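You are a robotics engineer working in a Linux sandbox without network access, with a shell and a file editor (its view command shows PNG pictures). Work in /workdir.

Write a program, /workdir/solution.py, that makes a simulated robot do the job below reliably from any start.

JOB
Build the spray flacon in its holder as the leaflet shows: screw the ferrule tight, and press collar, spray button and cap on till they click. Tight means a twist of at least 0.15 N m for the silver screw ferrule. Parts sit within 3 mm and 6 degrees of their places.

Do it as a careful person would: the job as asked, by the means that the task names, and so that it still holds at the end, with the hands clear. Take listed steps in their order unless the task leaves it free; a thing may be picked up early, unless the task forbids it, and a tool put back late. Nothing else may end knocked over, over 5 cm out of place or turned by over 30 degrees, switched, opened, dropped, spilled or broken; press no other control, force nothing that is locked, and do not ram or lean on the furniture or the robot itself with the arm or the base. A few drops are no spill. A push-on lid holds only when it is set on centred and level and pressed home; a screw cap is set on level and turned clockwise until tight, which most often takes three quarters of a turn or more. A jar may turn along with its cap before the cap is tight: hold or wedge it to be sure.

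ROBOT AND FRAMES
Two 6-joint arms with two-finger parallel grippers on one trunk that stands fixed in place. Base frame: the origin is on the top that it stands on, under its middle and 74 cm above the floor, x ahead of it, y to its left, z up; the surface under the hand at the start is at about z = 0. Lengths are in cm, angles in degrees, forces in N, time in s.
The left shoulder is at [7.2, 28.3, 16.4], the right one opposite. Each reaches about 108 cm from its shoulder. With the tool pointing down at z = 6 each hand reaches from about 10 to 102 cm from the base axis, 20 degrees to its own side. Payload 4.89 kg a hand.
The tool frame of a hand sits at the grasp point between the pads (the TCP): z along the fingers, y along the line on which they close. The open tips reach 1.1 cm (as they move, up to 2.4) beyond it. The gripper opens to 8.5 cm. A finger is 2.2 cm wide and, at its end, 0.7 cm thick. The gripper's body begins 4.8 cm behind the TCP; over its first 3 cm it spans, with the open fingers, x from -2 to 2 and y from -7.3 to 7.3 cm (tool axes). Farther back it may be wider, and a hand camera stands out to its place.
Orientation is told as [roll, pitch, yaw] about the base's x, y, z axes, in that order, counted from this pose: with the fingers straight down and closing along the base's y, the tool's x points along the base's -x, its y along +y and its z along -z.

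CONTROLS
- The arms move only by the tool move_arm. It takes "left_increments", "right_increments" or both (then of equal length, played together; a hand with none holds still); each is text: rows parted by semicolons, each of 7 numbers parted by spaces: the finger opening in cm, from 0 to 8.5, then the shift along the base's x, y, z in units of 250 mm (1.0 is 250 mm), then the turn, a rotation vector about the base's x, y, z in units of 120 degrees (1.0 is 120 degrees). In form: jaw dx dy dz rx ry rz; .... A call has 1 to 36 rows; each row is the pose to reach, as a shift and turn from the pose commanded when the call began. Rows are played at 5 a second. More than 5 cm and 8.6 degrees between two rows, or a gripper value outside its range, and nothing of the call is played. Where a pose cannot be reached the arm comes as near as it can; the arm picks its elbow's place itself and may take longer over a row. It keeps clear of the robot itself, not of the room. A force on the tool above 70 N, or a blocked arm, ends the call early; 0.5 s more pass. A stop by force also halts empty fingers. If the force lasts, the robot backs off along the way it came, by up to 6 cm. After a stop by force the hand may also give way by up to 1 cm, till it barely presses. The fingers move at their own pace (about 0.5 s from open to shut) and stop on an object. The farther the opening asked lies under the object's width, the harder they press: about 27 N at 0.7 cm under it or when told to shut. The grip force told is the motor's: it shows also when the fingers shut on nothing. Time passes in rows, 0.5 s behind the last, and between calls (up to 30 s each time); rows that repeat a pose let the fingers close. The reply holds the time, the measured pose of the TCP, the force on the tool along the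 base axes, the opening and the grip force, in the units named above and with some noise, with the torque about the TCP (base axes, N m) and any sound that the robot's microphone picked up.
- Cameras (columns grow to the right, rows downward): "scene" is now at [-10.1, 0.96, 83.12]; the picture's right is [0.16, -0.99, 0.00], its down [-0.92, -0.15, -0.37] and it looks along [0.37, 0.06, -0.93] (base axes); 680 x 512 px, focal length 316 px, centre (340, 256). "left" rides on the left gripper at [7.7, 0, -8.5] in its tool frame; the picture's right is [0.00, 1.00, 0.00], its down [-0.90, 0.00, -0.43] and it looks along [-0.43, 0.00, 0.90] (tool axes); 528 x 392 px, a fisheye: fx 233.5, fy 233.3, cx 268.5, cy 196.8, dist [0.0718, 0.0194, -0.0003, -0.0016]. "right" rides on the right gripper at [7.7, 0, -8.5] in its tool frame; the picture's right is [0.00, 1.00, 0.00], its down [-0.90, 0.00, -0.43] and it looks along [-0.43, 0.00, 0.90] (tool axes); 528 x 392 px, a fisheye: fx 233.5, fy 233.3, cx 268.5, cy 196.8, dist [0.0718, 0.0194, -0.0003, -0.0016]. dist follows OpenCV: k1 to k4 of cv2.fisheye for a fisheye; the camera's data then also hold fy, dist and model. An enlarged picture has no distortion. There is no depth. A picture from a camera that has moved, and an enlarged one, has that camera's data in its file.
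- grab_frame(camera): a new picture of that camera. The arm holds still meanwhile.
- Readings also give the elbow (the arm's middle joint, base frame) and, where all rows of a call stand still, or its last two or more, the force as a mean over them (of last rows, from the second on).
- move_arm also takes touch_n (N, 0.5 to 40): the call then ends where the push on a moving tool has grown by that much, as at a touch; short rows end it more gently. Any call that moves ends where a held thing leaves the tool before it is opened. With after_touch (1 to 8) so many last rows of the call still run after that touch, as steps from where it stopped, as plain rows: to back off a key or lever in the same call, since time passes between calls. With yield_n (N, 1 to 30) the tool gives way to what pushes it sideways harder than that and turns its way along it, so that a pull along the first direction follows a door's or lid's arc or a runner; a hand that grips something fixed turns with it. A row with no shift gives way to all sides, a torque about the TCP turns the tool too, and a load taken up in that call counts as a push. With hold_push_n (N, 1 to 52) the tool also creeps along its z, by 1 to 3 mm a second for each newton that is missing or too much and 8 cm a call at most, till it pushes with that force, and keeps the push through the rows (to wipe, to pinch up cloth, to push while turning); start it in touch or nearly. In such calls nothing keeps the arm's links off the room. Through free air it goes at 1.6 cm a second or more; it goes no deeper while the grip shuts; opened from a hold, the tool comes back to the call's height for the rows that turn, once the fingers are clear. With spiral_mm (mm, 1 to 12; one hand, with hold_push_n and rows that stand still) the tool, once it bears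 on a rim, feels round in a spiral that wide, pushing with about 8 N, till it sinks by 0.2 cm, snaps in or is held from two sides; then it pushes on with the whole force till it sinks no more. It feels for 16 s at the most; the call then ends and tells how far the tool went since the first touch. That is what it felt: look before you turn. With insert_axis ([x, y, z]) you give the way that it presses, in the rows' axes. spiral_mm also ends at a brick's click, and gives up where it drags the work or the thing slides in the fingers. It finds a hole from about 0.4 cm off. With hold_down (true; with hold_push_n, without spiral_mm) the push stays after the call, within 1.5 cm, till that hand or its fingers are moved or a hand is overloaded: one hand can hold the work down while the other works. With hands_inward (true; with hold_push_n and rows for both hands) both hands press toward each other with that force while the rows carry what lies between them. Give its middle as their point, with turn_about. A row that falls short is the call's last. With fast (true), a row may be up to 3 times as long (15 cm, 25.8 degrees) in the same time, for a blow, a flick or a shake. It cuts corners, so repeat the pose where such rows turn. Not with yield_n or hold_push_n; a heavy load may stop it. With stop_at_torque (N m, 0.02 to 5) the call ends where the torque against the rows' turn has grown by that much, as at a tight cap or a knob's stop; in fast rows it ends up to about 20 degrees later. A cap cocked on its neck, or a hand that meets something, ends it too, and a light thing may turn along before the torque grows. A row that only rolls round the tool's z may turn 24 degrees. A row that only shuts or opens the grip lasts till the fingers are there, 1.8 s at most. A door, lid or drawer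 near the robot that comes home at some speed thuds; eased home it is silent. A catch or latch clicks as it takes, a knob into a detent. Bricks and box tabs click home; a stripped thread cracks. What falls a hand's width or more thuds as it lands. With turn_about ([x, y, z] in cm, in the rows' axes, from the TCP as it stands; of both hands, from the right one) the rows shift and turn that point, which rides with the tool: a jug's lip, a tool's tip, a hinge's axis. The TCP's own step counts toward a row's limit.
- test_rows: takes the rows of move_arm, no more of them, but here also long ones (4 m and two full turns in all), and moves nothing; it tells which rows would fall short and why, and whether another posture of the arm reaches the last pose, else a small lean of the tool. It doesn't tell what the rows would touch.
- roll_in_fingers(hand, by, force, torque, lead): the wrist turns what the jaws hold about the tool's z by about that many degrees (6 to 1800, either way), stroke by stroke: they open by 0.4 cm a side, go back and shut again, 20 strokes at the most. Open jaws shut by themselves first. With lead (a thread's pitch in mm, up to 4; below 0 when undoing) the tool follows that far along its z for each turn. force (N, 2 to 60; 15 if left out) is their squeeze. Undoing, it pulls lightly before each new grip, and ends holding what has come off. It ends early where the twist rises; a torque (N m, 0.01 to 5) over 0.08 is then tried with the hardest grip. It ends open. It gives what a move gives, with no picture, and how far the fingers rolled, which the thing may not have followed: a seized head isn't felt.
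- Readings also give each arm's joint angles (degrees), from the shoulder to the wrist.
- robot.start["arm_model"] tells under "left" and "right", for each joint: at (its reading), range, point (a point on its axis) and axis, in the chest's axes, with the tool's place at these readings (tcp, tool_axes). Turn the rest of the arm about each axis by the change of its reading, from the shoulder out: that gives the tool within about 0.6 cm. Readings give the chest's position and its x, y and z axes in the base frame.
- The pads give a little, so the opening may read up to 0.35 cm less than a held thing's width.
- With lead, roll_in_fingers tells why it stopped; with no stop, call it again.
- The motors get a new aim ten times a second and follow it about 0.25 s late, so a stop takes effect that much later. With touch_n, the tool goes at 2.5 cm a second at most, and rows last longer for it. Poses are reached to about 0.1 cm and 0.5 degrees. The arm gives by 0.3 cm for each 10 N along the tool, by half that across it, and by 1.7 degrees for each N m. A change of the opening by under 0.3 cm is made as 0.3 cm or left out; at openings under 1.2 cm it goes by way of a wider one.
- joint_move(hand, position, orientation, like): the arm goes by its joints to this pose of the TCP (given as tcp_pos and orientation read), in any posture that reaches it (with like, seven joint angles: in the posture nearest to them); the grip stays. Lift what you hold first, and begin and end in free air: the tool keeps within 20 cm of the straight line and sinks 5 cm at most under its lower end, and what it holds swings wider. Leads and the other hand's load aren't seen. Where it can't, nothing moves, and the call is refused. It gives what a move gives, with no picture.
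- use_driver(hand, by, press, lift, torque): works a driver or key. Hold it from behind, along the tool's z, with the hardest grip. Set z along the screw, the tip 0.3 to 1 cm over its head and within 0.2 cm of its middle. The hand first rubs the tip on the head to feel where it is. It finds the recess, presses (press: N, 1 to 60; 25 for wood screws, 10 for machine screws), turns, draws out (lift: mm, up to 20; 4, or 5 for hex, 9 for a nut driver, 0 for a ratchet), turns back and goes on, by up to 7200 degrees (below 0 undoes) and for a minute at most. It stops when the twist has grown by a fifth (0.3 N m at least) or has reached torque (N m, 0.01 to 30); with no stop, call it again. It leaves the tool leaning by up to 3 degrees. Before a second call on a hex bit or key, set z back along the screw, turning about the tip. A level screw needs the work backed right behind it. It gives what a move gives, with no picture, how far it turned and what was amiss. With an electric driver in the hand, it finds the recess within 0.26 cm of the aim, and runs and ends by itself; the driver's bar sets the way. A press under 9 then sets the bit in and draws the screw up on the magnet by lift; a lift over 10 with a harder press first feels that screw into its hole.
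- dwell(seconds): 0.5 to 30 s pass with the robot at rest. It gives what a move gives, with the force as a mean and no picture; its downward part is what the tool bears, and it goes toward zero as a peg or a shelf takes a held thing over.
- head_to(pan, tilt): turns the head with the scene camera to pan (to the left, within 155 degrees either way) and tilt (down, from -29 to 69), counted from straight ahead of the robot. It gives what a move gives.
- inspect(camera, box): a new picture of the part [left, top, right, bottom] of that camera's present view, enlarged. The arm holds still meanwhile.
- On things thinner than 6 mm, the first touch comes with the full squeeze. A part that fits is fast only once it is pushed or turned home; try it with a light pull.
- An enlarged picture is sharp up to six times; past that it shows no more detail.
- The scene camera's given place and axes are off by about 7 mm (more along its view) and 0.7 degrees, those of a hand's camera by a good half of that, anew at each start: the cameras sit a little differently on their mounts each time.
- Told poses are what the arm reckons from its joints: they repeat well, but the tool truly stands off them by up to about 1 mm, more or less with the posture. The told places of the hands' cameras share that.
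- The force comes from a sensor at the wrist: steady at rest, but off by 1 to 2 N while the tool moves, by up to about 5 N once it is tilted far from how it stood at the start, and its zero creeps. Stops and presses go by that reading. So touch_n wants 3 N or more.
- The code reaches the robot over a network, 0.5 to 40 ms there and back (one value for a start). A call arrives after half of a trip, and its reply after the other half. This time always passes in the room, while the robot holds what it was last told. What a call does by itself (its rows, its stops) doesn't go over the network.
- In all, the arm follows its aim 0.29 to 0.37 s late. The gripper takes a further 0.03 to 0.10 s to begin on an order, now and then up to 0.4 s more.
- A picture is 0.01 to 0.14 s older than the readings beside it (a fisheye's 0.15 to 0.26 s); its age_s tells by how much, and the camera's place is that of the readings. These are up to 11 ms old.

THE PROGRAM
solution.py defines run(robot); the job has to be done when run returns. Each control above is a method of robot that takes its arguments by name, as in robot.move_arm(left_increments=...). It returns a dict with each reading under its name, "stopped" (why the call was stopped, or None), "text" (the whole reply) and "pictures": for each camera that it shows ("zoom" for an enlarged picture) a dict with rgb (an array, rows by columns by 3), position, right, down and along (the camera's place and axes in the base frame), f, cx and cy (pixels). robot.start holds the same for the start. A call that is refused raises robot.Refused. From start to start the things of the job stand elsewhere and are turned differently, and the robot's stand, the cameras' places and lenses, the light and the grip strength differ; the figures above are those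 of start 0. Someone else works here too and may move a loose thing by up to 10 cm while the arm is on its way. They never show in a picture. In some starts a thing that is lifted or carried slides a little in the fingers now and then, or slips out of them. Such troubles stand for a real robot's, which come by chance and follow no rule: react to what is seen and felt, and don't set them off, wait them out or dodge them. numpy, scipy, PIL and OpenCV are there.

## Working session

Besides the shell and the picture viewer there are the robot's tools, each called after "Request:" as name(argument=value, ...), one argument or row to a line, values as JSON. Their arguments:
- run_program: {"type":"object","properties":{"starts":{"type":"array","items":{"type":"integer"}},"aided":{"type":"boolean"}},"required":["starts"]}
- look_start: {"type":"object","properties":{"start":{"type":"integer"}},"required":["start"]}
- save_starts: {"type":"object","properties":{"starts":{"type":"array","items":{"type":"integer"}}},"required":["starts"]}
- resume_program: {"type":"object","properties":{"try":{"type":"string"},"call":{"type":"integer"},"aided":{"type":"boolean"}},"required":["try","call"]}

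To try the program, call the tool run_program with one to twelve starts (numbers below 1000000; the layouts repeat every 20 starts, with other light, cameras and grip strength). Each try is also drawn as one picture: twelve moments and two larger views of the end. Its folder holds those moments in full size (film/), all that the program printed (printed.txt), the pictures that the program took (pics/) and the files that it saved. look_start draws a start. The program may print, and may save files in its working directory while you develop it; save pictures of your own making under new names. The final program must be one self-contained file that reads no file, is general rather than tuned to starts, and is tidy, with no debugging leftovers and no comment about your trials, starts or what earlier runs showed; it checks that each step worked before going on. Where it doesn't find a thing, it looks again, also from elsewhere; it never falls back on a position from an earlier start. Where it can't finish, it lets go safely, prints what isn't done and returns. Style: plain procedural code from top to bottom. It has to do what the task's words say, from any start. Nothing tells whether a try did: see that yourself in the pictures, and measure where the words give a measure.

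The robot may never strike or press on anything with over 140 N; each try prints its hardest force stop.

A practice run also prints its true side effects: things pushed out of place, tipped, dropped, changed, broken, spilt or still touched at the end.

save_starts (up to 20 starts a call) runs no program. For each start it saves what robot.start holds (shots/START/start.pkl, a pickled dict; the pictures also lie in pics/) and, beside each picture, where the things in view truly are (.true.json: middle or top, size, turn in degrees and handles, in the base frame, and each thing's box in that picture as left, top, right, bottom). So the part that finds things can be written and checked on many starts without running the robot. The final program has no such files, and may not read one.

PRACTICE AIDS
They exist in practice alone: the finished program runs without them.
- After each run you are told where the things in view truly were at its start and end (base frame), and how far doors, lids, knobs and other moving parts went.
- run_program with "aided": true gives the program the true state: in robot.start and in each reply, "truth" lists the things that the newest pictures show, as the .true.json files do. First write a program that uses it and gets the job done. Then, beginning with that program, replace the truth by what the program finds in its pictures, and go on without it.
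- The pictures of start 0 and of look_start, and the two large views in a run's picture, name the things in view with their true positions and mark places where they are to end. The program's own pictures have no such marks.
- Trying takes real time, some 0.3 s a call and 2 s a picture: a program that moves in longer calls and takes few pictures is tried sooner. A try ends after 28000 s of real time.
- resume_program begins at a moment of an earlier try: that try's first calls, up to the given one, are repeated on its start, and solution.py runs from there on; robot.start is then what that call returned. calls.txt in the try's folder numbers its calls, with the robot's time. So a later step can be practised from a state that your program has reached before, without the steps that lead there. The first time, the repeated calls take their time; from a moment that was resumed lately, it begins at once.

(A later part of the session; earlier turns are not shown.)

Request:
run_program(
  starts=[808,810,811,812,813,814,815,816,818,800,801,802],
)

```text
start 808: the program ran to its end; ended at 421 s after 238 calls; force stops 0; side effects: none; picture: runs/043_start808/film.png
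truly, at the start (base frame, cm): leather sleeve middle [11.4, 26.1, 1.8], turned -83.0 degrees; square flacon middle [38.0, 30.5, 4.5], turned 120.0 degrees; gold shoulder plate middle [34.5, 40.7, 0.6], turned -53.0 degrees; blue neck insert middle [21.7, 18.7, 0.8], turned -126.0 degrees; dip tube pump middle [47.0, 25.5, 5.8], turned -90.0 degrees; silver screw ferrule middle [30.3, -5.5, 1.3], turned -169.0 degrees; gold collar middle [56.2, -7.1, 1.6], turned -169.0 degrees; black spray button middle [49.1, 6.0, 0.7], turned -156.0 degrees; walnut cap middle [28.2, 17.0, 1.9], turned -146.0 degrees; flacon leaflet middle [64.2, 22.0, 13.3], turned -90.0 degrees; red hose coupling middle [42.9, 53.5, 0.8], turned -90.0 degrees; red hose coupling middle [42.9, 63.5, 0.8], turned -90.0 degrees; blue hose coupling middle [42.9, 71.5, 0.8], turned -90.0 degrees
truly, at the end (base frame, cm): leather sleeve middle [38.0, 11.5, 2.6], turned -91.0 degrees; square flacon middle [38.0, 11.6, 5.7], turned 89.0 degrees; gold shoulder plate middle [38.0, 11.6, 8.1], turned -92.0 degrees; blue neck insert middle [38.1, 11.5, 10.0], turned -114.0 degrees; dip tube pump middle [38.1, 11.6, 7.7], turned -93.0 degrees; gold collar middle [38.0, 11.6, 10.3], turned -168.0 degrees; black spray button middle [38.1, 11.6, 12.9], turned -91.0 degrees; walnut cap middle [38.0, 11.6, 11.8], turned -150.0 degrees; flacon leaflet middle [64.2, 22.0, 13.3], turned -90.0 degrees
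The flacon is built.

start 810: the program ran to its end; ended at 386 s after 215 calls; force stops 0; side effects: none; picture: runs/043_start810/film.png
truly, at the start (base frame, cm): leather sleeve middle [40.8, 13.0, 1.8], turned 6.0 degrees; square flacon middle [24.5, -6.9, 4.5], turned 172.0 degrees; gold shoulder plate middle [29.3, 11.5, 0.6], turned -122.0 degrees; blue neck insert middle [49.2, 28.1, 0.8], turned 174.0 degrees; dip tube pump middle [47.0, 15.5, 5.8], turned -90.0 degrees; silver screw ferrule middle [48.8, -2.7, 1.3], turned 152.0 degrees; gold collar middle [18.1, -14.8, 1.6], turned 47.0 degrees; black spray button middle [29.3, -23.4, 0.7], turned -122.0 degrees; walnut cap middle [20.1, 2.7, 1.9], turned -89.0 degrees; flacon leaflet middle [63.9, -4.4, 13.3], turned -85.0 degrees; red hose coupling middle [42.9, 43.5, 0.8], turned -90.0 degrees; red hose coupling middle [42.9, 53.5, 0.8], turned -90.0 degrees
truly, at the end (base frame, cm): leather sleeve middle [38.0, 1.5, 2.6], turned 89.0 degrees; square flacon middle [38.0, 1.5, 5.7], turned 90.0 degrees; gold shoulder plate middle [38.0, 1.5, 8.1], turned -90.0 degrees; blue neck insert middle [38.0, 1.5, 10.0], turned 174.0 degrees; dip tube pump middle [38.1, 1.5, 7.7], turned -90.0 degrees; silver screw ferrule middle [38.0, 1.5, 10.4], turned -74.0 degrees; gold collar middle [38.0, 1.5, 10.3], turned 46.0 degrees; walnut cap middle [38.0, 1.5, 11.8], turned -30.0 degrees; flacon leaflet middle [63.9, -4.4, 13.3], turned -85.0 degrees
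The flacon is built.

start 811: the program ran to its end; ended at 453 s after 253 calls; force stops 0; side effects: none; picture: runs/043_start811/film.png
truly, at the start (base frame, cm): leather sleeve middle [26.7, -6.2, 1.8], turned 56.0 degrees; square flacon middle [49.5, 27.3, 4.5], turned -28.0 degrees; gold shoulder plate middle [28.8, 17.6, 0.6], turned 26.0 degrees; blue neck insert middle [31.8, -13.0, 0.8], turned -172.0 degrees; dip tube pump middle [47.0, 15.5, 5.8], turned -90.0 degrees; silver screw ferrule middle [15.0, 16.0, 1.3], turned 155.0 degrees; gold collar middle [24.8, 9.8, 1.6], turned 131.0 degrees; black spray button middle [31.7, 11.5, 0.7], turned -89.0 degrees; walnut cap middle [29.7, -22.9, 1.9], turned 100.0 degrees; flacon leaflet middle [53.6, -10.3, 13.3], turned -101.0 degrees; red hose coupling middle [42.9, 43.5, 0.8], turned -90.0 degrees; red hose coupling middle [42.9, 53.5, 0.8], turned -90.0 degrees; blue hose coupling middle [42.9, 61.5, 0.8], turned -90.0 degrees
truly, at the end (base frame, cm): leather sleeve middle [38.0, 1.5, 2.6], turned 89.0 degrees; square flacon middle [38.0, 1.5, 5.7], turned -91.0 degrees; gold shoulder plate middle [38.0, 1.6, 8.1], turned 89.0 degrees; blue neck insert middle [38.0, 1.5, 10.0], turned -171.0 degrees; dip tube pump middle [38.0, 1.5, 7.7], turned -65.0 degrees; gold collar middle [38.0, 1.5, 10.3], turned 56.0 degrees; black spray button middle [38.0, 1.5, 12.9], turned -90.0 degrees; walnut cap middle [38.0, 1.5, 11.8], turned 91.0 degrees; flacon leaflet middle [53.6, -10.3, 13.3], turned -101.0 degrees
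The flacon is built.

start 812: the program ran to its end; ended at 459 s after 249 calls; force stops 0; side effects: none; picture: runs/043_start812/film.png
truly, at the start (base frame, cm): leather sleeve middle [26.8, 19.3, 1.8], turned -24.0 degrees; square flacon middle [41.4, -0.8, 4.5], turned -44.0 degrees; gold shoulder plate middle [35.2, 32.4, 0.6], turned 159.0 degrees; blue neck insert middle [14.8, 19.3, 0.8], turned -160.0 degrees; dip tube pump middle [47.0, 25.5, 5.8], turned -90.0 degrees; silver screw ferrule middle [29.7, 9.3, 1.3], turned -80.0 degrees; gold collar middle [17.9, -14.9, 1.6], turned 132.0 degrees; black spray button middle [46.5, 10.2, 0.7], turned 162.0 degrees; walnut cap middle [49.6, -2.8, 1.9], turned 140.0 degrees; flacon leaflet middle [65.3, 10.3, 13.3], turned -90.0 degrees; red hose coupling middle [42.9, 53.5, 0.8], turned -90.0 degrees; red hose coupling middle [42.9, 63.5, 0.8], turned -90.0 degrees; blue hose coupling middle [42.9, 71.5, 0.8], turned -90.0 degrees
truly, at the end (base frame, cm): leather sleeve middle [38.0, 11.5, 2.6], turned -90.0 degrees; square flacon middle [38.1, 11.5, 5.7], turned -90.0 degrees; gold shoulder plate middle [38.1, 11.5, 8.1], turned 91.0 degrees; blue neck insert middle [38.1, 11.6, 10.0], turned -158.0 degrees; dip tube pump middle [38.0, 11.6, 7.7], turned -90.0 degrees; silver screw ferrule middle [38.1, 11.5, 10.4], turned 150.0 degrees; gold collar middle [38.1, 11.5, 10.3], turned 104.0 degrees; black spray button middle [38.0, 11.6, 12.9], turned -88.0 degrees; walnut cap middle [38.1, 11.5, 11.8], turned 151.0 degrees; flacon leaflet middle [65.3, 10.3, 13.3], turned -90.0 degrees
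The flacon is built.

start 813: the program ran to its end; ended at 596 s after 333 calls; force stops 0; side effects: none; picture: runs/043_start813/film.png
truly, at the start (base frame, cm): leather sleeve middle [25.6, -20.8, 1.8], turned 110.0 degrees; square flacon middle [23.1, 12.2, 4.5], turned 80.0 degrees; gold shoulder plate middle [10.4, -2.2, 0.6], turned 104.0 degrees; blue neck insert middle [29.4, 16.7, 0.8], turned -93.0 degrees; dip tube pump middle [42.0, 5.5, 5.8], turned -90.0 degrees; silver screw ferrule middle [32.0, -31.2, 1.3], turned 78.0 degrees; gold collar middle [26.2, 2.5, 1.6], turned -133.0 degrees; black spray button middle [25.4, -34.1, 0.7], turned 150.0 degrees; walnut cap middle [25.8, -40.6, 1.9], turned -63.0 degrees; flacon leaflet middle [57.8, -0.3, 13.3], turned -91.0 degrees
truly, at the end (base frame, cm): leather sleeve middle [33.0, -8.5, 2.6], turned 89.0 degrees; square flacon middle [33.0, -8.6, 5.7], turned 89.0 degrees; gold shoulder plate middle [32.9, -8.6, 8.1], turned 89.0 degrees; blue neck insert middle [32.9, -8.5, 10.0], turned -90.0 degrees; dip tube pump middle [32.9, -8.5, 7.7], turned -90.0 degrees; silver screw ferrule middle [33.0, -8.6, 10.4], turned -73.0 degrees; gold collar middle [33.0, -8.6, 10.3], turned -133.0 degrees; black spray button middle [32.9, -8.5, 12.9], turned -90.0 degrees; walnut cap middle [33.0, -8.6, 11.8], turned -30.0 degrees; flacon leaflet middle [57.8, -0.3, 13.3], turned -91.0 degrees
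The sleeve has slipped out of the fingers.
The flacon is built.

start 814: the program ran to its end; ended at 419 s after 237 calls; force stops 0; side effects: none; picture: runs/043_start814/film.png
truly, at the start (base frame, cm): leather sleeve middle [30.8, 33.4, 1.8], turned 13.0 degrees; square flacon middle [38.8, 21.1, 4.5], turned 105.0 degrees; gold shoulder plate middle [30.1, 18.8, 0.6], turned -120.0 degrees; blue neck insert middle [19.0, -1.7, 0.8], turned -50.0 degrees; dip tube pump middle [47.0, 20.5, 5.8], turned -90.0 degrees; silver screw ferrule middle [26.7, 3.8, 1.3], turned -128.0 degrees; gold collar middle [45.6, 2.5, 1.6], turned -123.0 degrees; black spray button middle [34.1, -8.7, 0.7], turned -161.0 degrees; walnut cap middle [45.8, -9.9, 1.9], turned 58.0 degrees; red hose coupling middle [42.9, 48.5, 0.8], turned -90.0 degrees; flacon leaflet middle [64.4, 13.1, 13.3], turned -86.0 degrees; red hose coupling middle [42.9, 58.5, 0.8], turned -90.0 degrees; blue hose coupling middle [42.9, 66.5, 0.8], turned -90.0 degrees
truly, at the end (base frame, cm): leather sleeve middle [38.0, 6.5, 2.6], turned -90.0 degrees; square flacon middle [38.1, 6.5, 5.7], turned 90.0 degrees; gold shoulder plate middle [38.1, 6.6, 8.1], turned -90.0 degrees; blue neck insert middle [38.0, 6.5, 10.0], turned -51.0 degrees; dip tube pump middle [38.1, 6.5, 7.7], turned -92.0 degrees; silver screw ferrule middle [38.1, 6.5, 10.4], turned 67.0 degrees; gold collar middle [38.1, 6.5, 10.3], turned -107.0 degrees; black spray button middle [38.1, 6.5, 12.9], turned -88.0 degrees; walnut cap middle [38.1, 6.5, 11.8], turned 30.0 degrees; flacon leaflet middle [64.4, 13.1, 13.3], turned -86.0 degrees
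The flacon is built.

start 815: the program ran to its end; ended at 481 s after 253 calls; force stops 0; side effects: none; picture: runs/043_start815/film.png
truly, at the start (base frame, cm): leather sleeve middle [24.4, -14.9, 1.8], turned 128.0 degrees; square flacon middle [38.0, 6.7, 4.5], turned 108.0 degrees; gold shoulder plate middle [49.6, 18.8, 0.6], turned -88.0 degrees; blue neck insert middle [43.6, 17.4, 0.8], turned 96.0 degrees; dip tube pump middle [47.0, 5.5, 5.8], turned -90.0 degrees; silver screw ferrule middle [30.1, -31.1, 1.3], turned 86.0 degrees; gold collar middle [50.7, -23.5, 1.6], turned 46.0 degrees; black spray button middle [17.4, -15.4, 0.7], turned 152.0 degrees; walnut cap middle [42.5, -34.9, 1.9], turned -55.0 degrees; flacon leaflet middle [65.2, -17.7, 13.3], turned -91.0 degrees; red hose coupling middle [42.9, 33.5, 0.8], turned -90.0 degrees
truly, at the end (base frame, cm): leather sleeve middle [38.0, -8.5, 2.6], turned 89.0 degrees; square flacon middle [38.0, -8.4, 5.7], turned 89.0 degrees; gold shoulder plate middle [38.0, -8.4, 8.1], turned 89.0 degrees; blue neck insert middle [38.0, -8.5, 10.0], turned 97.0 degrees; dip tube pump middle [38.0, -8.4, 7.7], turned -90.0 degrees; silver screw ferrule middle [38.0, -8.4, 10.4], turned 115.0 degrees; gold collar middle [38.0, -8.4, 10.3], turned 136.0 degrees; black spray button middle [38.0, -8.4, 12.9], turned -90.0 degrees; walnut cap middle [38.0, -8.4, 11.8], turned -30.0 degrees; flacon leaflet middle [65.2, -17.7, 13.3], turned -91.0 degrees
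The plate has slipped out of the fingers.
The flacon is built.

start 816: the program ran to its end; ended at 598 s after 350 calls; force stops 0; side effects: none; picture: runs/043_start816/film.png
truly, at the start (base frame, cm): leather sleeve middle [26.0, 16.6, 1.8], turned -57.0 degrees; square flacon middle [19.9, 7.9, 4.5], turned 74.0 degrees; gold shoulder plate middle [45.0, 6.8, 0.6], turned -167.0 degrees; blue neck insert middle [42.9, -1.0, 0.8], turned -127.0 degrees; dip tube pump middle [47.0, 0.5, 5.8], turned -90.0 degrees; silver screw ferrule middle [46.8, -28.1, 1.3], turned 163.0 degrees; gold collar middle [40.7, -25.3, 1.6], turned 12.0 degrees; black spray button middle [48.6, -14.9, 0.7], turned 100.0 degrees; walnut cap middle [21.6, -20.5, 1.9], turned 66.0 degrees; red hose coupling middle [42.9, 28.5, 0.8], turned -90.0 degrees; flacon leaflet middle [64.7, -11.9, 13.3], turned -90.0 degrees; red hose coupling middle [42.9, 38.5, 0.8], turned -90.0 degrees; blue hose coupling middle [42.9, 46.5, 0.8], turned -90.0 degrees
truly, at the end (base frame, cm): leather sleeve middle [38.0, -13.8, 3.4], turned -90.0 degrees; square flacon middle [38.0, -6.0, 3.6], turned -90.0 degrees; gold shoulder plate middle [38.1, -3.7, 2.8], turned 90.0 degrees; blue neck insert middle [38.0, -1.9, 2.1], turned 157.0 degrees; dip tube pump middle [38.0, -4.1, 2.8], turned 94.0 degrees; silver screw ferrule middle [38.0, -1.6, 1.9], turned 12.0 degrees; gold collar middle [38.0, -1.7, 2.0], turned -6.0 degrees; black spray button middle [38.0, 0.8, 1.1], turned 86.0 degrees; walnut cap middle [38.0, -11.6, 7.3], turned -150.0 degrees; flacon leaflet middle [64.7, -11.9, 13.3], turned -90.0 degrees
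The flacon is built.

start 818: the program ran to its end; ended at 440 s after 248 calls; force stops 0; side effects: none; picture: runs/043_start818/film.png
truly, at the start (base frame, cm): leather sleeve middle [32.6, 18.3, 1.8], turned 80.0 degrees; square flacon middle [26.4, 24.1, 4.5], turned -71.0 degrees; gold shoulder plate middle [18.4, -0.4, 0.6], turned -89.0 degrees; blue neck insert middle [56.2, 15.5, 0.8], turned -132.0 degrees; dip tube pump middle [47.0, 15.5, 5.8], turned -90.0 degrees; silver screw ferrule middle [29.5, -1.3, 1.3], turned -50.0 degrees; gold collar middle [42.2, -9.7, 1.6], turned 153.0 degrees; black spray button middle [28.1, 7.6, 0.7], turned -116.0 degrees; walnut cap middle [16.2, -17.4, 1.9], turned -108.0 degrees; flacon leaflet middle [59.2, -9.5, 13.3], turned -84.0 degrees; red hose coupling middle [42.9, 43.5, 0.8], turned -90.0 degrees; red hose coupling middle [42.9, 53.5, 0.8], turned -90.0 degrees
truly, at the end (base frame, cm): leather sleeve middle [38.0, 1.5, 2.6], turned 90.0 degrees; square flacon middle [38.0, 1.6, 5.7], turned -91.0 degrees; gold shoulder plate middle [38.0, 1.5, 8.1], turned -91.0 degrees; blue neck insert middle [38.0, 1.5, 10.0], turned -165.0 degrees; dip tube pump middle [38.1, 1.5, 7.7], turned -92.0 degrees; silver screw ferrule middle [38.0, 1.6, 10.4], turned 173.0 degrees; gold collar middle [38.0, 1.6, 10.3], turned 168.0 degrees; black spray button middle [38.1, 1.5, 12.9], turned -89.0 degrees; walnut cap middle [38.0, 1.6, 11.8], turned -90.0 degrees; flacon leaflet middle [59.2, -9.5, 13.3], turned -84.0 degrees
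The flacon is built.

start 800: the program ran to its end; ended at 414 s after 248 calls; force stops 0; side effects: none; picture: runs/043_start800/film.png
truly, at the start (base frame, cm): leather sleeve middle [25.2, 13.1, 1.8], turned -178.0 degrees; square flacon middle [35.7, -6.0, 4.5], turned -8.0 degrees; gold shoulder plate middle [41.0, 0.1, 0.6], turned 173.0 degrees; blue neck insert middle [27.6, 18.5, 0.8], turned 151.0 degrees; dip tube pump middle [42.0, 20.5, 5.8], turned -90.0 degrees; silver screw ferrule middle [23.7, -8.2, 1.3], turned -94.0 degrees; gold collar middle [23.8, 0.3, 1.6], turned -23.0 degrees; black spray button middle [15.5, 6.0, 0.7], turned -8.0 degrees; walnut cap middle [37.0, -20.8, 1.9], turned 65.0 degrees; flacon leaflet middle [56.2, 7.8, 13.3], turned -90.0 degrees
truly, at the end (base frame, cm): leather sleeve middle [33.0, 6.5, 2.6], turned -90.0 degrees; square flacon middle [33.1, 6.4, 5.7], turned -90.0 degrees; gold shoulder plate middle [33.1, 6.4, 8.1], turned 90.0 degrees; blue neck insert middle [33.1, 6.4, 10.0], turned 150.0 degrees; dip tube pump middle [33.1, 6.4, 7.7], turned -110.0 degrees; silver screw ferrule middle [33.1, 6.4, 10.4], turned 136.0 degrees; gold collar middle [33.1, 6.4, 10.3], turned -23.0 degrees; black spray button middle [33.1, 6.4, 12.9], turned -91.0 degrees; walnut cap middle [33.1, 6.4, 11.8], turned 90.0 degrees; flacon leaflet middle [56.2, 7.8, 13.3], turned -90.0 degrees
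The flacon is built.

start 801: the program ran to its end; ended at 449 s after 247 calls; force stops 0; side effects: none; picture: runs/043_start801/film.png
truly, at the start (base frame, cm): leather sleeve middle [46.1, 37.5, 1.8], turned 71.0 degrees; square flacon middle [21.5, -1.4, 4.5], turned -118.0 degrees; gold shoulder plate middle [29.3, 29.9, 0.6], turned -38.0 degrees; dip tube pump middle [42.0, 20.5, 5.8], turned -90.0 degrees; silver screw ferrule middle [29.2, -19.9, 1.3], turned -104.0 degrees; gold collar middle [30.3, -4.9, 1.6], turned -10.0 degrees; black spray button middle [27.1, 21.9, 0.7], turned -46.0 degrees; walnut cap middle [35.8, -17.3, 1.9], turned 81.0 degrees; flacon leaflet middle [56.7, 6.8, 13.3], turned -95.0 degrees; red hose coupling middle [37.9, 48.5, 0.8], turned -90.0 degrees; red hose coupling middle [37.9, 58.5, 0.8], turned -90.0 degrees; blue hose coupling middle [37.9, 66.5, 0.8], turned -90.0 degrees
truly, at the end (base frame, cm): leather sleeve middle [33.0, 6.5, 2.6], turned 90.0 degrees; square flacon middle [33.1, 6.4, 5.7], turned -90.0 degrees; gold shoulder plate middle [33.1, 6.4, 8.1], turned -90.0 degrees; dip tube pump middle [33.1, 6.4, 7.7], turned -91.0 degrees; gold collar middle [33.1, 6.4, 10.3], turned -9.0 degrees; black spray button middle [33.1, 6.4, 12.9], turned -88.0 degrees; walnut cap middle [33.1, 6.4, 11.8], turned 90.0 degrees; flacon leaflet middle [56.7, 6.8, 13.3], turned -95.0 degrees
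The flacon is built.

start 802: the program ran to its end; ended at 480 s after 241 calls; force stops 0; side effects: none; picture: runs/043_start802/film.png
truly, at the start (base frame, cm): leather sleeve middle [22.4, 23.4, 1.8], turned 126.0 degrees; square flacon middle [28.1, 10.6, 4.5], turned 49.0 degrees; gold shoulder plate middle [19.3, 7.3, 0.6], turned 154.0 degrees; blue neck insert middle [27.4, -19.0, 0.8], turned -167.0 degrees; dip tube pump middle [37.0, 10.5, 5.8], turned -90.0 degrees; silver screw ferrule middle [32.4, -19.0, 1.3], turned 159.0 degrees; black spray button middle [18.1, -29.3, 0.7], turned -22.0 degrees; walnut cap middle [28.8, -40.7, 1.9], turned 44.0 degrees; flacon leaflet middle [49.9, -14.2, 13.3], turned -85.0 degrees; red hose coupling middle [32.9, 38.5, 0.8], turned -90.0 degrees
truly, at the end (base frame, cm): leather sleeve middle [28.0, -3.5, 2.6], turned 89.0 degrees; square flacon middle [28.0, -3.6, 5.7], turned 89.0 degrees; gold shoulder plate middle [28.0, -3.6, 8.1], turned 89.0 degrees; blue neck insert middle [28.0, -3.6, 10.0], turned -153.0 degrees; dip tube pump middle [28.0, -3.6, 7.7], turned -92.0 degrees; silver screw ferrule middle [28.0, -3.6, 10.4], turned 103.0 degrees; gold collar middle [28.0, -3.6, 10.3], turned -178.0 degrees; walnut cap middle [28.0, -3.6, 11.8], turned 29.0 degrees; flacon leaflet middle [49.9, -14.2, 13.3], turned -85.0 degrees
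The flacon is built.
```

View /workdir/runs/043_start816/film.png

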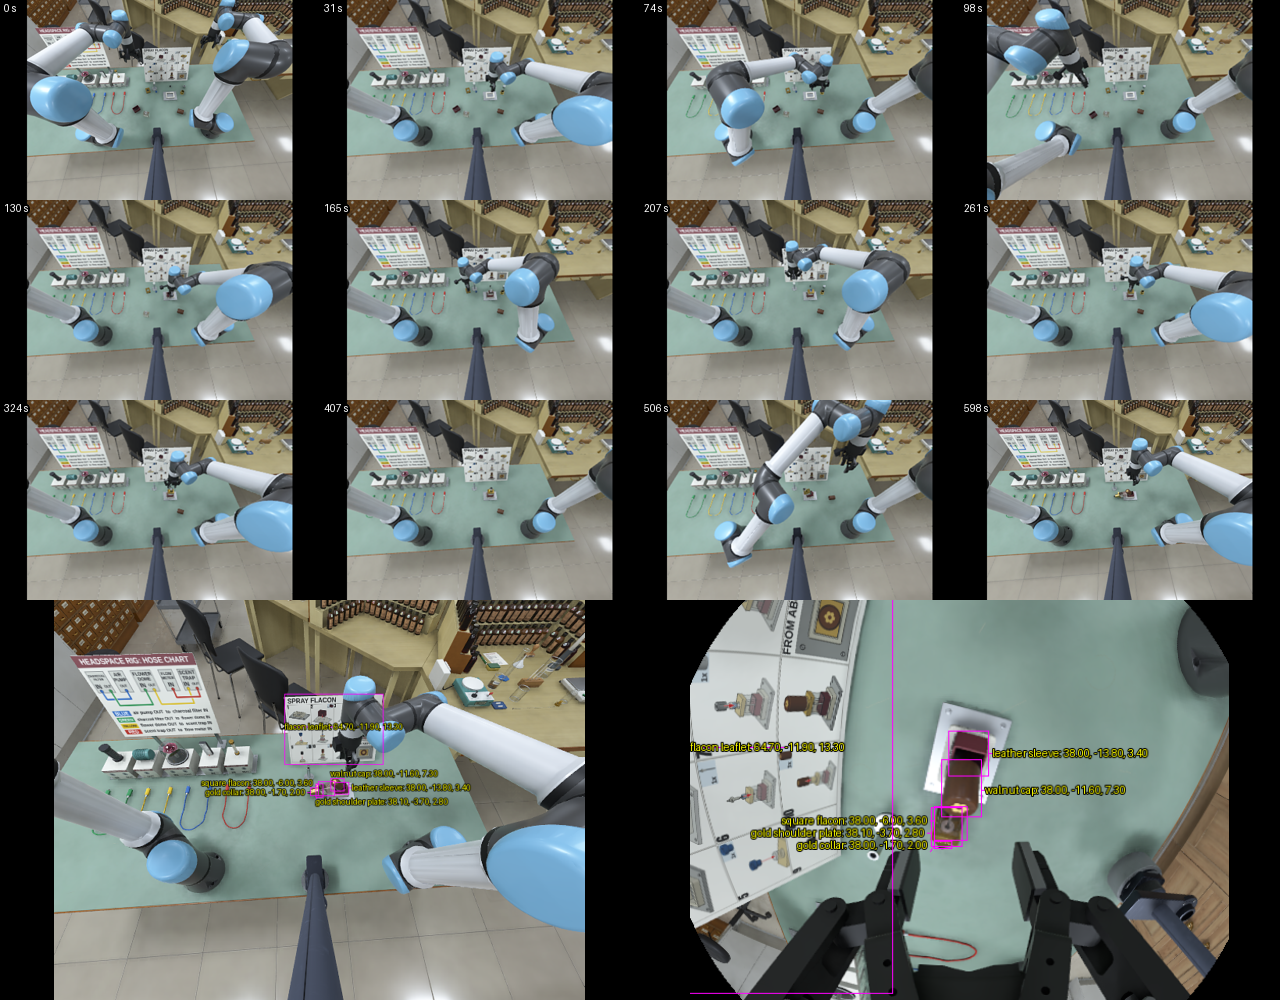

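```bash
cd /workdir; cp solution.py dev/solution_043_clean.py; cp -r src dev/src_043; cat runs/043_start816/printed.txt; sed -n '195,350p' runs/043_start816/calls.txt | awk '{printf "%s %s %s | ", $1,$2,$4}'; ls runs/043_start816/pics | tail -90 | tr '\n' ' '
```

```text
The flacon is built.
195 366.2 move_arm | 196 366.3 inspect | 197 368.0 move_arm | 198 370.2 move_arm | 199 370.2 inspect | 200 371.8 move_arm | 201 373.1 move_arm | 202 374.4 test_rows | 203 375.9 move_arm | 204 376.0 inspect | 205 376.2 inspect | 206 376.5 test_rows | 207 380.7 move_arm | 208 380.7 inspect | 209 382.1 test_rows | 210 384.6 move_arm | 211 386.4 move_arm | 212 386.4 inspect | 213 387.9 move_arm | 214 388.8 move_arm | 215 390.4 move_arm | 216 390.4 inspect | 217 392.1 move_arm | 218 394.3 move_arm | 219 394.3 inspect | 220 396.2 move_arm | 221 397.6 move_arm | 222 398.9 move_arm | 223 398.9 inspect | 224 400.9 move_arm | 225 406.9 move_arm | 226 411.4 move_arm | 227 411.4 test_rows | 228 417.0 move_arm | 229 417.1 inspect | 230 418.8 move_arm | 231 418.8 inspect | 232 422.5 test_rows | 233 422.6 test_rows | 234 424.8 move_arm | 235 427.5 move_arm | 236 427.5 inspect | 237 429.8 move_arm | 238 431.0 move_arm | 239 434.8 move_arm | 240 437.0 move_arm | 241 438.3 move_arm | 242 439.8 move_arm | 243 441.1 test_rows | 244 444.1 move_arm | 245 444.1 inspect | 246 444.4 inspect | 247 446.1 move_arm | 248 448.7 move_arm | 249 448.7 inspect | 250 450.2 move_arm | 251 451.1 move_arm | 252 454.4 move_arm | 253 454.4 inspect | 254 456.4 move_arm | 255 457.6 move_arm | 256 458.9 move_arm | 257 459.0 inspect | 258 460.4 move_arm | 259 461.8 move_arm | 260 463.1 move_arm | 261 464.5 move_arm | 262 464.5 inspect | 263 465.9 move_arm | 264 467.2 move_arm | 265 468.7 move_arm | 266 471.2 move_arm | 267 471.2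 inspect | 268 472.7 move_arm | 269 474.1 move_arm | 270 476.4 move_arm | 271 477.7 move_arm | 272 477.8 inspect | 273 478.3 inspect | 274 480.4 move_arm | 275 481.7 move_arm | 276 483.1 test_rows | 277 485.3 move_arm | 278 485.3 inspect | 279 485.6 test_rows | 280 485.7 test_rows | 281 489.9 move_arm | 282 489.9 inspect | 283 490.1 test_rows | 284 493.7 move_arm | 285 493.8 inspect | 286 494.7 test_rows | 287 499.1 move_arm | 288 499.2 inspect | 289 500.9 move_arm | 290 500.9 inspect | 291 506.1 move_arm | 292 514.0 move_arm | 293 518.5 move_arm | 294 518.6 test_rows | 295 518.7 test_rows | 296 523.8 move_arm | 297 526.8 move_arm | 298 526.8 inspect | 299 528.4 move_arm | 300 529.5 move_arm | 301 533.4 move_arm | 302 535.4 move_arm | 303 536.7 move_arm | 304 538.3 move_arm | 305 539.2 test_rows | 306 541.4 move_arm | 307 541.4 inspect | 308 541.7 inspect | 309 543.4 move_arm | 310 545.9 move_arm | 311 545.9 inspect | 312 547.4 move_arm | 313 548.3 move_arm | 314 551.3 move_arm | 315 551.4 inspect | 316 553.3 move_arm | 317 557.6 move_arm | 318 558.9 move_arm | 319 558.9 inspect | 320 560.3 move_arm | 321 561.7 move_arm | 322 563.0 move_arm | 323 564.2 move_arm | 324 564.3 inspect | 325 565.6 move_arm | 326 566.9 move_arm | 327 568.3 move_arm | 328 569.6 move_arm | 329 569.6 inspect | 330 571.0 move_arm | 331 572.3 move_arm | 332 573.9 move_arm | 333 573.9 inspect | 334 576.1 move_arm | 335 578.0 move_arm | 336 580.6 move_arm | 337 582.3 move_arm | 338 583.8 move_arm | 339 583.9 inspect | 340 586.1 move_arm | 341 587.4 move_arm | 342 588.9 move_arm | 343 589.0 inspect | 344 589.3 test_rows | 345 592.9 move_arm | 346 592.9 inspect | 347 593.2 test_rows | 348 596.8 move_arm | 349 596.8 inspect | 350 598.1 move_arm | 207_zoom.json 207_zoom.png 211_zoom.json 211_zoom.png 214_zoom.json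 214_zoom.png 217_zoom.json 217_zoom.png 220_zoom.json 220_zoom.png 225_zoom.json 225_zoom.png 230_zoom.json 230_zoom.png 233_zoom.json 233_zoom.png 238_zoom.json 238_zoom.png 239_zoom.json 239_zoom.png 242_zoom.json 242_zoom.png 247_zoom.json 247_zoom.png 251_zoom.json 251_zoom.png 254_zoom.json 254_zoom.png 258_zoom.json 258_zoom.png 265_zoom.json 265_zoom.png 267_zoom.json 267_zoom.png 272_zoom.json 272_zoom.png 282_zoom.json 282_zoom.png 283_zoom.json 283_zoom.png 286_zoom.json 286_zoom.png 291_zoom.json 291_zoom.png 295_zoom.json 295_zoom.png 300_zoom.json 300_zoom.png 305_zoom.json 305_zoom.png 310_zoom.json 310_zoom.png 311_zoom.json 311_zoom.png 317_zoom.json 317_zoom.png 321_zoom.json 321_zoom.png 324_zoom.json 324_zoom.png 327_zoom.json 327_zoom.png 329_zoom.json 329_zoom.png 338_zoom.json 338_zoom.png 348_zoom.json 348_zoom.png 349_zoom.json 349_zoom.png 352_zoom.json 352_zoom.png 356_zoom.json 356_zoom.png 360_zoom.json 360_zoom.png 366_zoom.json 366_zoom.png 371_zoom.json 371_zoom.png 375_zoom.json 375_zoom.png 381_zoom.json 381_zoom.png 385_zoom.json 385_zoom.png 389_zoom.json 389_zoom.png 392_zoom.json 392_zoom.png 
```

```bash
cd /workdir; cat mont.py; cat > /tmp/m.py <<'EOF'
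import sys,glob,cv2,numpy as np,os
d=sys.argv[1]; lo=int(sys.argv[2]); hi=int(sys.argv[3]); S=int(sys.argv[4]) if len(sys.argv)>4 else 200
fs=[f for f in sorted(glob.glob(d+'/pics/*_zoom.png')) if lo<=int(os.path.basename(f).split('_')[0])<=hi]
ims=[]
for f in fs:
    im=cv2.resize(cv2.imread(f),(S,S),interpolation=cv2.INTER_AREA); cv2.putText(im,os.path.basename(f).split('_')[0],(3,16),0,.55,(0,255,255),2); ims.append(im)
n=1600//S
while len(ims)%n: ims.append(np.zeros_like(ims[0]))
cv2.imwrite('/workdir/pics/show.png',np.vstack([np.hstack(ims[i:i+n]) for i in range(0,len(ims),n)]))
EOF
python /tmp/m.py runs/043_start816 195 400 200; ls runs/043_start816/pics | grep png | wc -l; grep -c inspect runs/043_start816/calls.txt; head -3 runs/043_start816/calls.txt
```

```text
import sys
from PIL import Image, ImageDraw
out=sys.argv[1]; nc=int(sys.argv[2]); sc=float(sys.argv[3]); fs=sys.argv[4:]
ims=[Image.open(f).convert('RGB') for f in fs]
ims=[i.resize((int(i.width*sc),int(i.height*sc)),Image.LANCZOS) for i in ims]
w=max(i.width for i in ims);h=max(i.height for i in ims)
W=Image.new('RGB',(w*nc,h*((len(ims)+nc-1)//nc)))
for k,i in enumerate(ims):
    W.paste(i,((k%nc)*w,(k//nc)*h))
    p=fs[k].split('/')
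    ImageDraw.Draw(W).text(((k%nc)*w+3,(k//nc)*h+3),(p[-3]+' ' if len(p)>2 else '')+p[-1][:-4],fill=(255,255,0),stroke_width=1,stroke_fill=(0,0,0))
W.save(out)
93
90
1 1.4 s move_arm
2 7.3 s move_arm
3 8.4 s move_arm
```

View /workdir/pics/show.png

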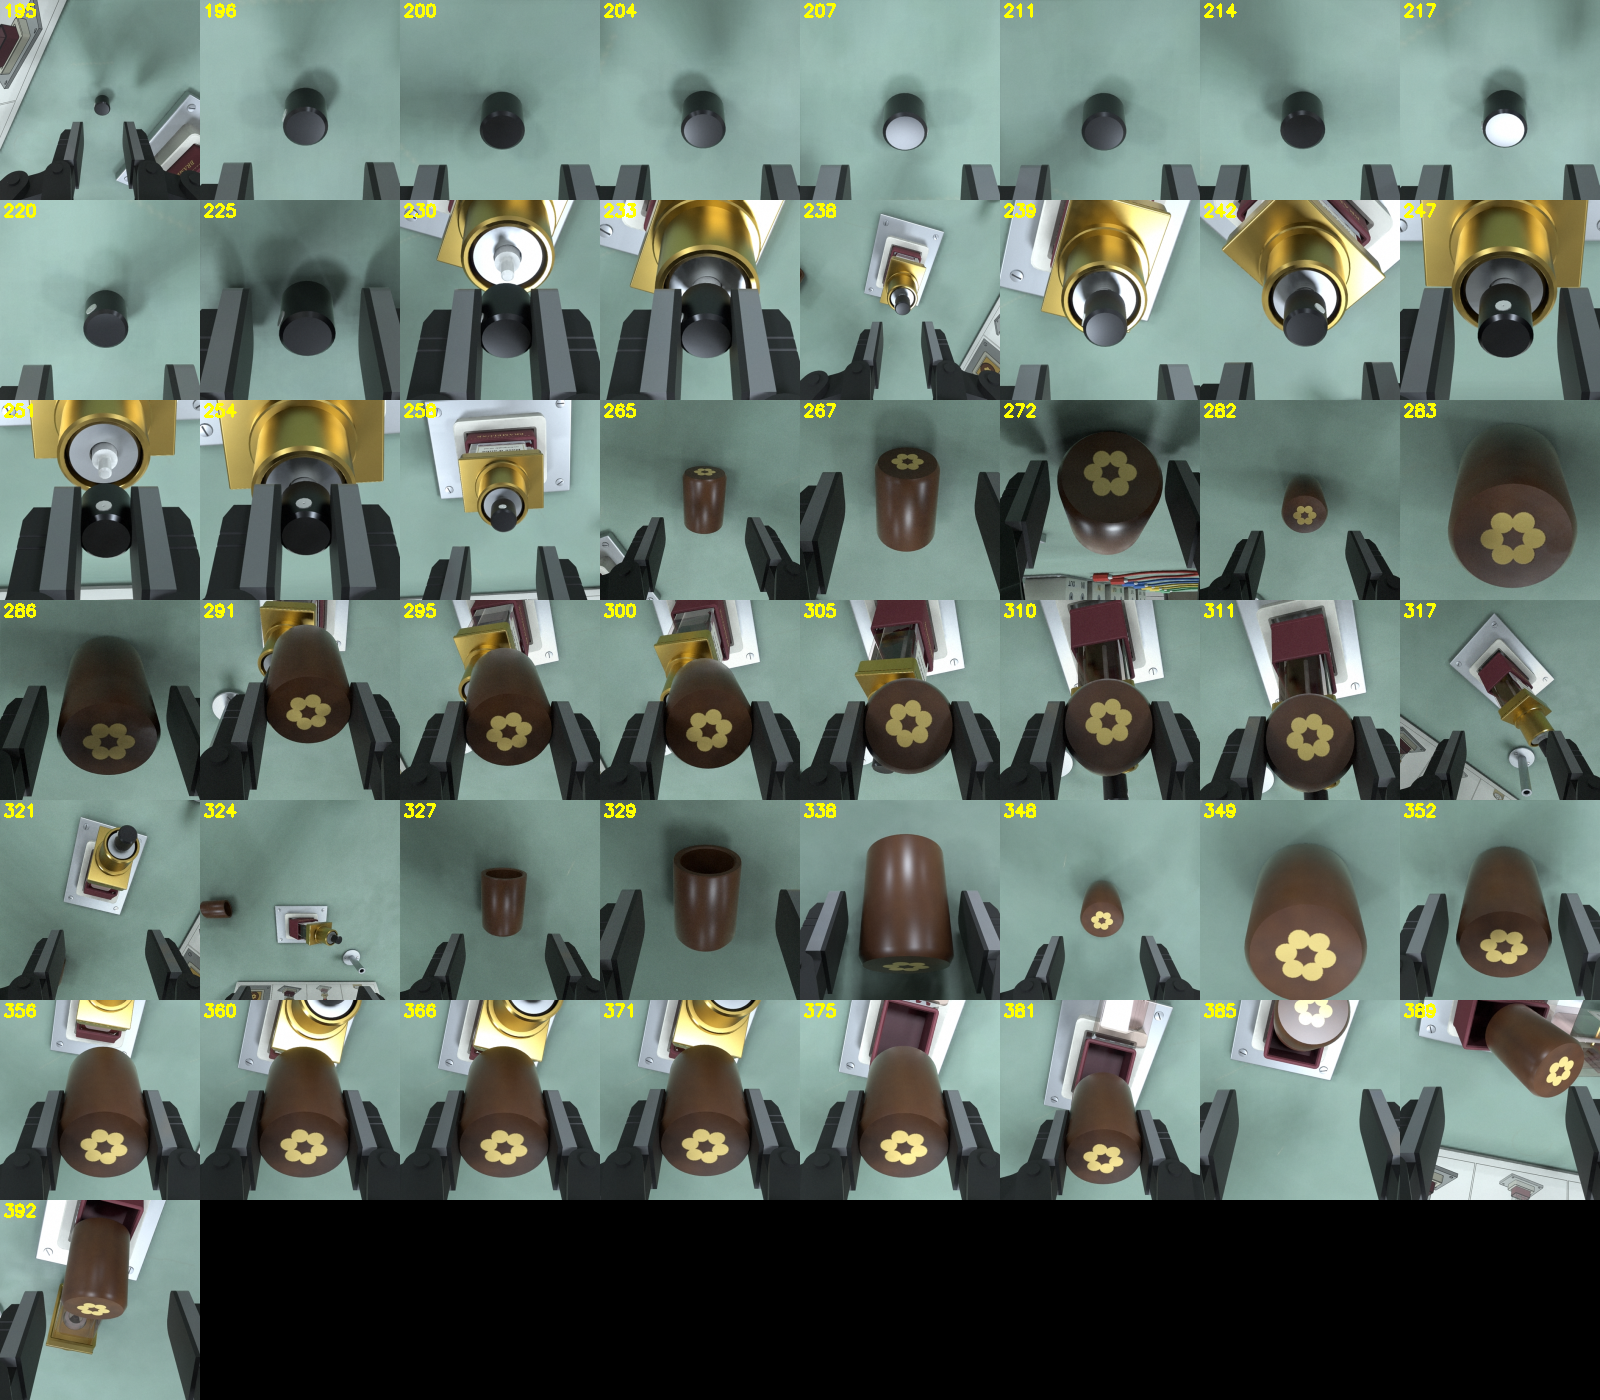

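```bash
cd /workdir; cat > solution.py <<'EOF'
def run(robot):
    print(robot.start['text'][:1500])
    robot.grab_frame(camera='scene')
    robot.inspect(camera='scene', box=[240, 130, 480, 330])
EOF
ls runs/043_start816/film
```

```text
00_0s.png
01_31s.png
02_74s.png
03_98s.png
04_130s.png
05_165s.png
06_207s.png
07_261s.png
08_324s.png
09_407s.png
10_506s.png
11_598s.png
```

Request:
resume_program(
  try="043_start816",
  call=237,
)

```text
start 816: the program ran to its end; ended at 430 s after 2 calls; force stops 0; side effects: fl cap is still touched; picture: runs/044_start816/film.png
truly, at the start (base frame, cm): leather sleeve middle [26.0, 16.6, 1.8], turned -57.0 degrees; square flacon middle [19.9, 7.9, 4.5], turned 74.0 degrees; gold shoulder plate middle [45.0, 6.8, 0.6], turned -167.0 degrees; blue neck insert middle [42.9, -1.0, 0.8], turned -127.0 degrees; dip tube pump middle [47.0, 0.5, 5.8], turned -90.0 degrees; silver screw ferrule middle [46.8, -28.1, 1.3], turned 163.0 degrees; gold collar middle [40.7, -25.3, 1.6], turned 12.0 degrees; black spray button middle [48.6, -14.9, 0.7], turned 100.0 degrees; walnut cap middle [21.6, -20.5, 1.9], turned 66.0 degrees; red hose coupling middle [42.9, 28.5, 0.8], turned -90.0 degrees; flacon leaflet middle [64.7, -11.9, 13.3], turned -90.0 degrees; red hose coupling middle [42.9, 38.5, 0.8], turned -90.0 degrees; blue hose coupling middle [42.9, 46.5, 0.8], turned -90.0 degrees
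truly, at the end (base frame, cm): leather sleeve middle [38.0, -13.5, 2.6], turned -91.0 degrees; square flacon middle [38.1, -13.5, 5.7], turned 89.0 degrees; gold shoulder plate middle [38.0, -13.5, 8.1], turned -91.0 degrees; blue neck insert middle [38.0, -13.5, 10.0], turned -129.0 degrees; dip tube pump middle [38.0, -13.5, 7.7], turned -92.0 degrees; silver screw ferrule middle [38.1, -13.5, 10.4], turned -33.0 degrees; gold collar middle [38.1, -13.5, 10.3], turned 15.0 degrees; black spray button middle [38.0, -13.5, 12.9], turned -89.0 degrees; walnut cap middle [21.6, -20.5, 1.9], turned 156.0 degrees; flacon leaflet middle [64.7, -11.9, 13.3], turned -90.0 degrees
t: 429.8
left_tcp_pos: [21.11, -21.56, 2.8]
left_orientation: [-0.1, -29.9, 66.6]
left_wrist_force: [0.1, 0.3, 1.3]
left_mean force: [0.32, 0.29, 1.22]
left_torque: [-0.09, 0.03, 0.0]
left_grip_width: 3.89
left_grip_force: 28.2
left_joint angles: [71.9, 45.5, 0.0, 72.6, 94.9, 109.3, 142.5]
left_elbow: [14.79, 13.01, 46.2]
right_tcp_pos: [-19.95, -86.7, 39.97]
right_orientation: [0.1, 0.1, -135.1]
right_wrist_force: [0.8, -0.2, -0.2]
right_mean force: [0.58, -0.25, -0.45]
right_torque: [0.04, 0.13, 0.0]
right_grip_width: 2.77
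right_grip_force: 0.0
right_joint angles: [-135.2, 1.5, 0.0, 80.7, 82.1, 89.9, -0.1]
right_elbow: [5.7, -43.31, 58.91]
left joints allow a turn about the tool's z of: [310.0, -30.0]
chest position: [-0.0, 0.01, 16.39]
chest axes: [[1.0, 0.0, 0.0], [0.0, 1.0, 0.0], [0.0, 0.0, 1.0]]
head pan, tilt: [-3.9, 62.5]
```

Request:
resume_program(
  try="043_start816",
  call=239,
)

```text
start 816: the program ran to its end; ended at 435 s after 2 calls; force stops 0; side effects: fl cap is still touched; picture: runs/045_start816/film.png
truly, at the start (base frame, cm): leather sleeve middle [26.0, 16.6, 1.8], turned -57.0 degrees; square flacon middle [19.9, 7.9, 4.5], turned 74.0 degrees; gold shoulder plate middle [45.0, 6.8, 0.6], turned -167.0 degrees; blue neck insert middle [42.9, -1.0, 0.8], turned -127.0 degrees; dip tube pump middle [47.0, 0.5, 5.8], turned -90.0 degrees; silver screw ferrule middle [46.8, -28.1, 1.3], turned 163.0 degrees; gold collar middle [40.7, -25.3, 1.6], turned 12.0 degrees; black spray button middle [48.6, -14.9, 0.7], turned 100.0 degrees; walnut cap middle [21.6, -20.5, 1.9], turned 66.0 degrees; red hose coupling middle [42.9, 28.5, 0.8], turned -90.0 degrees; flacon leaflet middle [64.7, -11.9, 13.3], turned -90.0 degrees; red hose coupling middle [42.9, 38.5, 0.8], turned -90.0 degrees; blue hose coupling middle [42.9, 46.5, 0.8], turned -90.0 degrees
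truly, at the end (base frame, cm): square flacon middle [38.1, -13.5, 5.7], turned 89.0 degrees; gold shoulder plate middle [38.0, -13.5, 8.1], turned -91.0 degrees; gold collar middle [38.1, -13.5, 10.3], turned 15.0 degrees; black spray button middle [38.0, -13.5, 12.9], turned -89.0 degrees; walnut cap middle [20.0, -30.0, 4.1], turned 61.0 degrees
t: 434.8
left_tcp_pos: [20.42, -29.24, 5.22]
left_orientation: [0.2, 60.0, 60.2]
left_wrist_force: [0.9, -1.0, -1.1]
left_mean force: [0.92, -1.18, -0.57]
left_torque: [0.02, 0.08, -0.14]
left_grip_width: 3.85
left_grip_force: 28.1
left_joint angles: [51.7, 45.0, 0.0, 106.7, 184.3, 36.4, 128.6]
left_elbow: [24.09, 18.01, 46.4]
right_tcp_pos: [-19.95, -86.7, 39.97]
right_orientation: [0.1, 0.1, -135.1]
right_wrist_force: [0.7, -0.3, -0.4]
right_mean force: [0.55, -0.22, -0.47]
right_torque: [0.06, 0.12, 0.0]
right_grip_width: 2.77
right_grip_force: 0.0
right_joint angles: [-135.2, 1.5, 0.0, 80.7, 82.1, 89.9, -0.1]
right_elbow: [5.7, -43.31, 58.91]
left joints allow a turn about the tool's z of: [300.0, -40.0]
chest position: [-0.0, 0.01, 16.39]
chest axes: [[1.0, 0.0, 0.0], [0.0, 1.0, 0.0], [0.0, 0.0, 1.0]]
head pan, tilt: [-3.9, 62.5]
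```

Request:
resume_program(
  try="043_start816",
  call=244,
)

```text
start 816: the program ran to its end; ended at 444 s after 2 calls; force stops 0; side effects: none; picture: runs/046_start816/film.png
truly, at the start (base frame, cm): leather sleeve middle [26.0, 16.6, 1.8], turned -57.0 degrees; square flacon middle [19.9, 7.9, 4.5], turned 74.0 degrees; gold shoulder plate middle [45.0, 6.8, 0.6], turned -167.0 degrees; blue neck insert middle [42.9, -1.0, 0.8], turned -127.0 degrees; dip tube pump middle [47.0, 0.5, 5.8], turned -90.0 degrees; silver screw ferrule middle [46.8, -28.1, 1.3], turned 163.0 degrees; gold collar middle [40.7, -25.3, 1.6], turned 12.0 degrees; black spray button middle [48.6, -14.9, 0.7], turned 100.0 degrees; walnut cap middle [21.6, -20.5, 1.9], turned 66.0 degrees; red hose coupling middle [42.9, 28.5, 0.8], turned -90.0 degrees; flacon leaflet middle [64.7, -11.9, 13.3], turned -90.0 degrees; red hose coupling middle [42.9, 38.5, 0.8], turned -90.0 degrees; blue hose coupling middle [42.9, 46.5, 0.8], turned -90.0 degrees
truly, at the end (base frame, cm): leather sleeve middle [38.0, -13.5, 2.6], turned -91.0 degrees; square flacon middle [38.1, -13.5, 5.7], turned 89.0 degrees; gold shoulder plate middle [38.0, -13.5, 8.1], turned -91.0 degrees; silver screw ferrule middle [38.1, -13.5, 10.4], turned -33.0 degrees; gold collar middle [38.1, -13.5, 10.3], turned 15.0 degrees; black spray button middle [38.0, -13.5, 12.9], turned -89.0 degrees; walnut cap middle [20.0, -30.0, 2.6], turned 61.0 degrees
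t: 444.1
left_tcp_pos: [20.02, -30.0, 10.71]
left_orientation: [0.0, -0.1, 59.7]
left_wrist_force: [-0.7, -0.4, 0.2]
left_mean force: [0.24, 0.19, -0.21]
left_torque: [0.06, -0.11, 0.01]
left_grip_width: 5.33
left_grip_force: 0.1
left_joint angles: [68.5, 37.7, 0.0, 75.0, 112.6, 90.1, 128.2]
left_elbow: [14.89, 17.61, 50.0]
right_tcp_pos: [-19.95, -86.7, 39.97]
right_orientation: [0.1, 0.1, -135.1]
right_wrist_force: [0.6, -0.3, -0.3]
right_mean force: [0.65, -0.15, -0.54]
right_torque: [0.06, 0.11, 0.0]
right_grip_width: 2.77
right_grip_force: 0.0
right_joint angles: [-135.2, 1.5, 0.0, 80.7, 82.1, 89.9, -0.1]
right_elbow: [5.7, -43.31, 58.91]
left joints allow a turn about the tool's z of: [300.0, -40.0]
chest position: [-0.0, 0.01, 16.39]
chest axes: [[1.0, 0.0, 0.0], [0.0, 1.0, 0.0], [0.0, 0.0, 1.0]]
head pan, tilt: [-3.9, 62.5]
```

Request:
resume_program(
  try="043_start816",
  call=251,
)

```text
start 816: the program ran to its end; ended at 451 s after 2 calls; force stops 0; side effects: fl cap is still touched; picture: runs/047_start816/film.png
truly, at the start (base frame, cm): leather sleeve middle [26.0, 16.6, 1.8], turned -57.0 degrees; square flacon middle [19.9, 7.9, 4.5], turned 74.0 degrees; gold shoulder plate middle [45.0, 6.8, 0.6], turned -167.0 degrees; blue neck insert middle [42.9, -1.0, 0.8], turned -127.0 degrees; dip tube pump middle [47.0, 0.5, 5.8], turned -90.0 degrees; silver screw ferrule middle [46.8, -28.1, 1.3], turned 163.0 degrees; gold collar middle [40.7, -25.3, 1.6], turned 12.0 degrees; black spray button middle [48.6, -14.9, 0.7], turned 100.0 degrees; walnut cap middle [21.6, -20.5, 1.9], turned 66.0 degrees; red hose coupling middle [42.9, 28.5, 0.8], turned -90.0 degrees; flacon leaflet middle [64.7, -11.9, 13.3], turned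 -90.0 degrees; red hose coupling middle [42.9, 38.5, 0.8], turned -90.0 degrees; blue hose coupling middle [42.9, 46.5, 0.8], turned -90.0 degrees
truly, at the end (base frame, cm): leather sleeve middle [38.0, -13.5, 2.6], turned -91.0 degrees; square flacon middle [38.1, -13.5, 5.7], turned 89.0 degrees; gold shoulder plate middle [38.0, -13.5, 8.1], turned -91.0 degrees; gold collar middle [38.1, -13.5, 10.3], turned 15.0 degrees; walnut cap middle [20.0, -30.0, 4.1], turned 61.0 degrees
t: 451.1
left_tcp_pos: [19.98, -29.98, 6.34]
left_orientation: [0.0, -0.1, 60.2]
left_wrist_force: [-0.6, -0.2, -0.4]
left_torque: [0.03, -0.11, -0.02]
left_grip_width: 3.89
left_grip_force: 27.8
left_joint angles: [68.5, 40.2, 0.0, 77.6, 117.8, 90.1, 128.7]
left_elbow: [15.39, 16.19, 48.92]
right_tcp_pos: [-19.97, -86.7, 39.95]
right_orientation: [0.1, 0.1, -135.1]
right_wrist_force: [0.6, -0.2, -0.7]
right_torque: [0.03, 0.11, 0.01]
right_grip_width: 2.77
right_grip_force: 0.1
right_joint angles: [-135.2, 1.5, 0.0, 80.7, 82.1, 89.9, -0.1]
right_elbow: [5.7, -43.3, 58.9]
left joints allow a turn about the tool's z of: [300.0, -40.0]
chest position: [-0.0, 0.01, 16.39]
chest axes: [[1.0, 0.0, 0.0], [0.0, 1.0, 0.0], [0.0, 0.0, 1.0]]
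head pan, tilt: [-3.9, 62.5]
```

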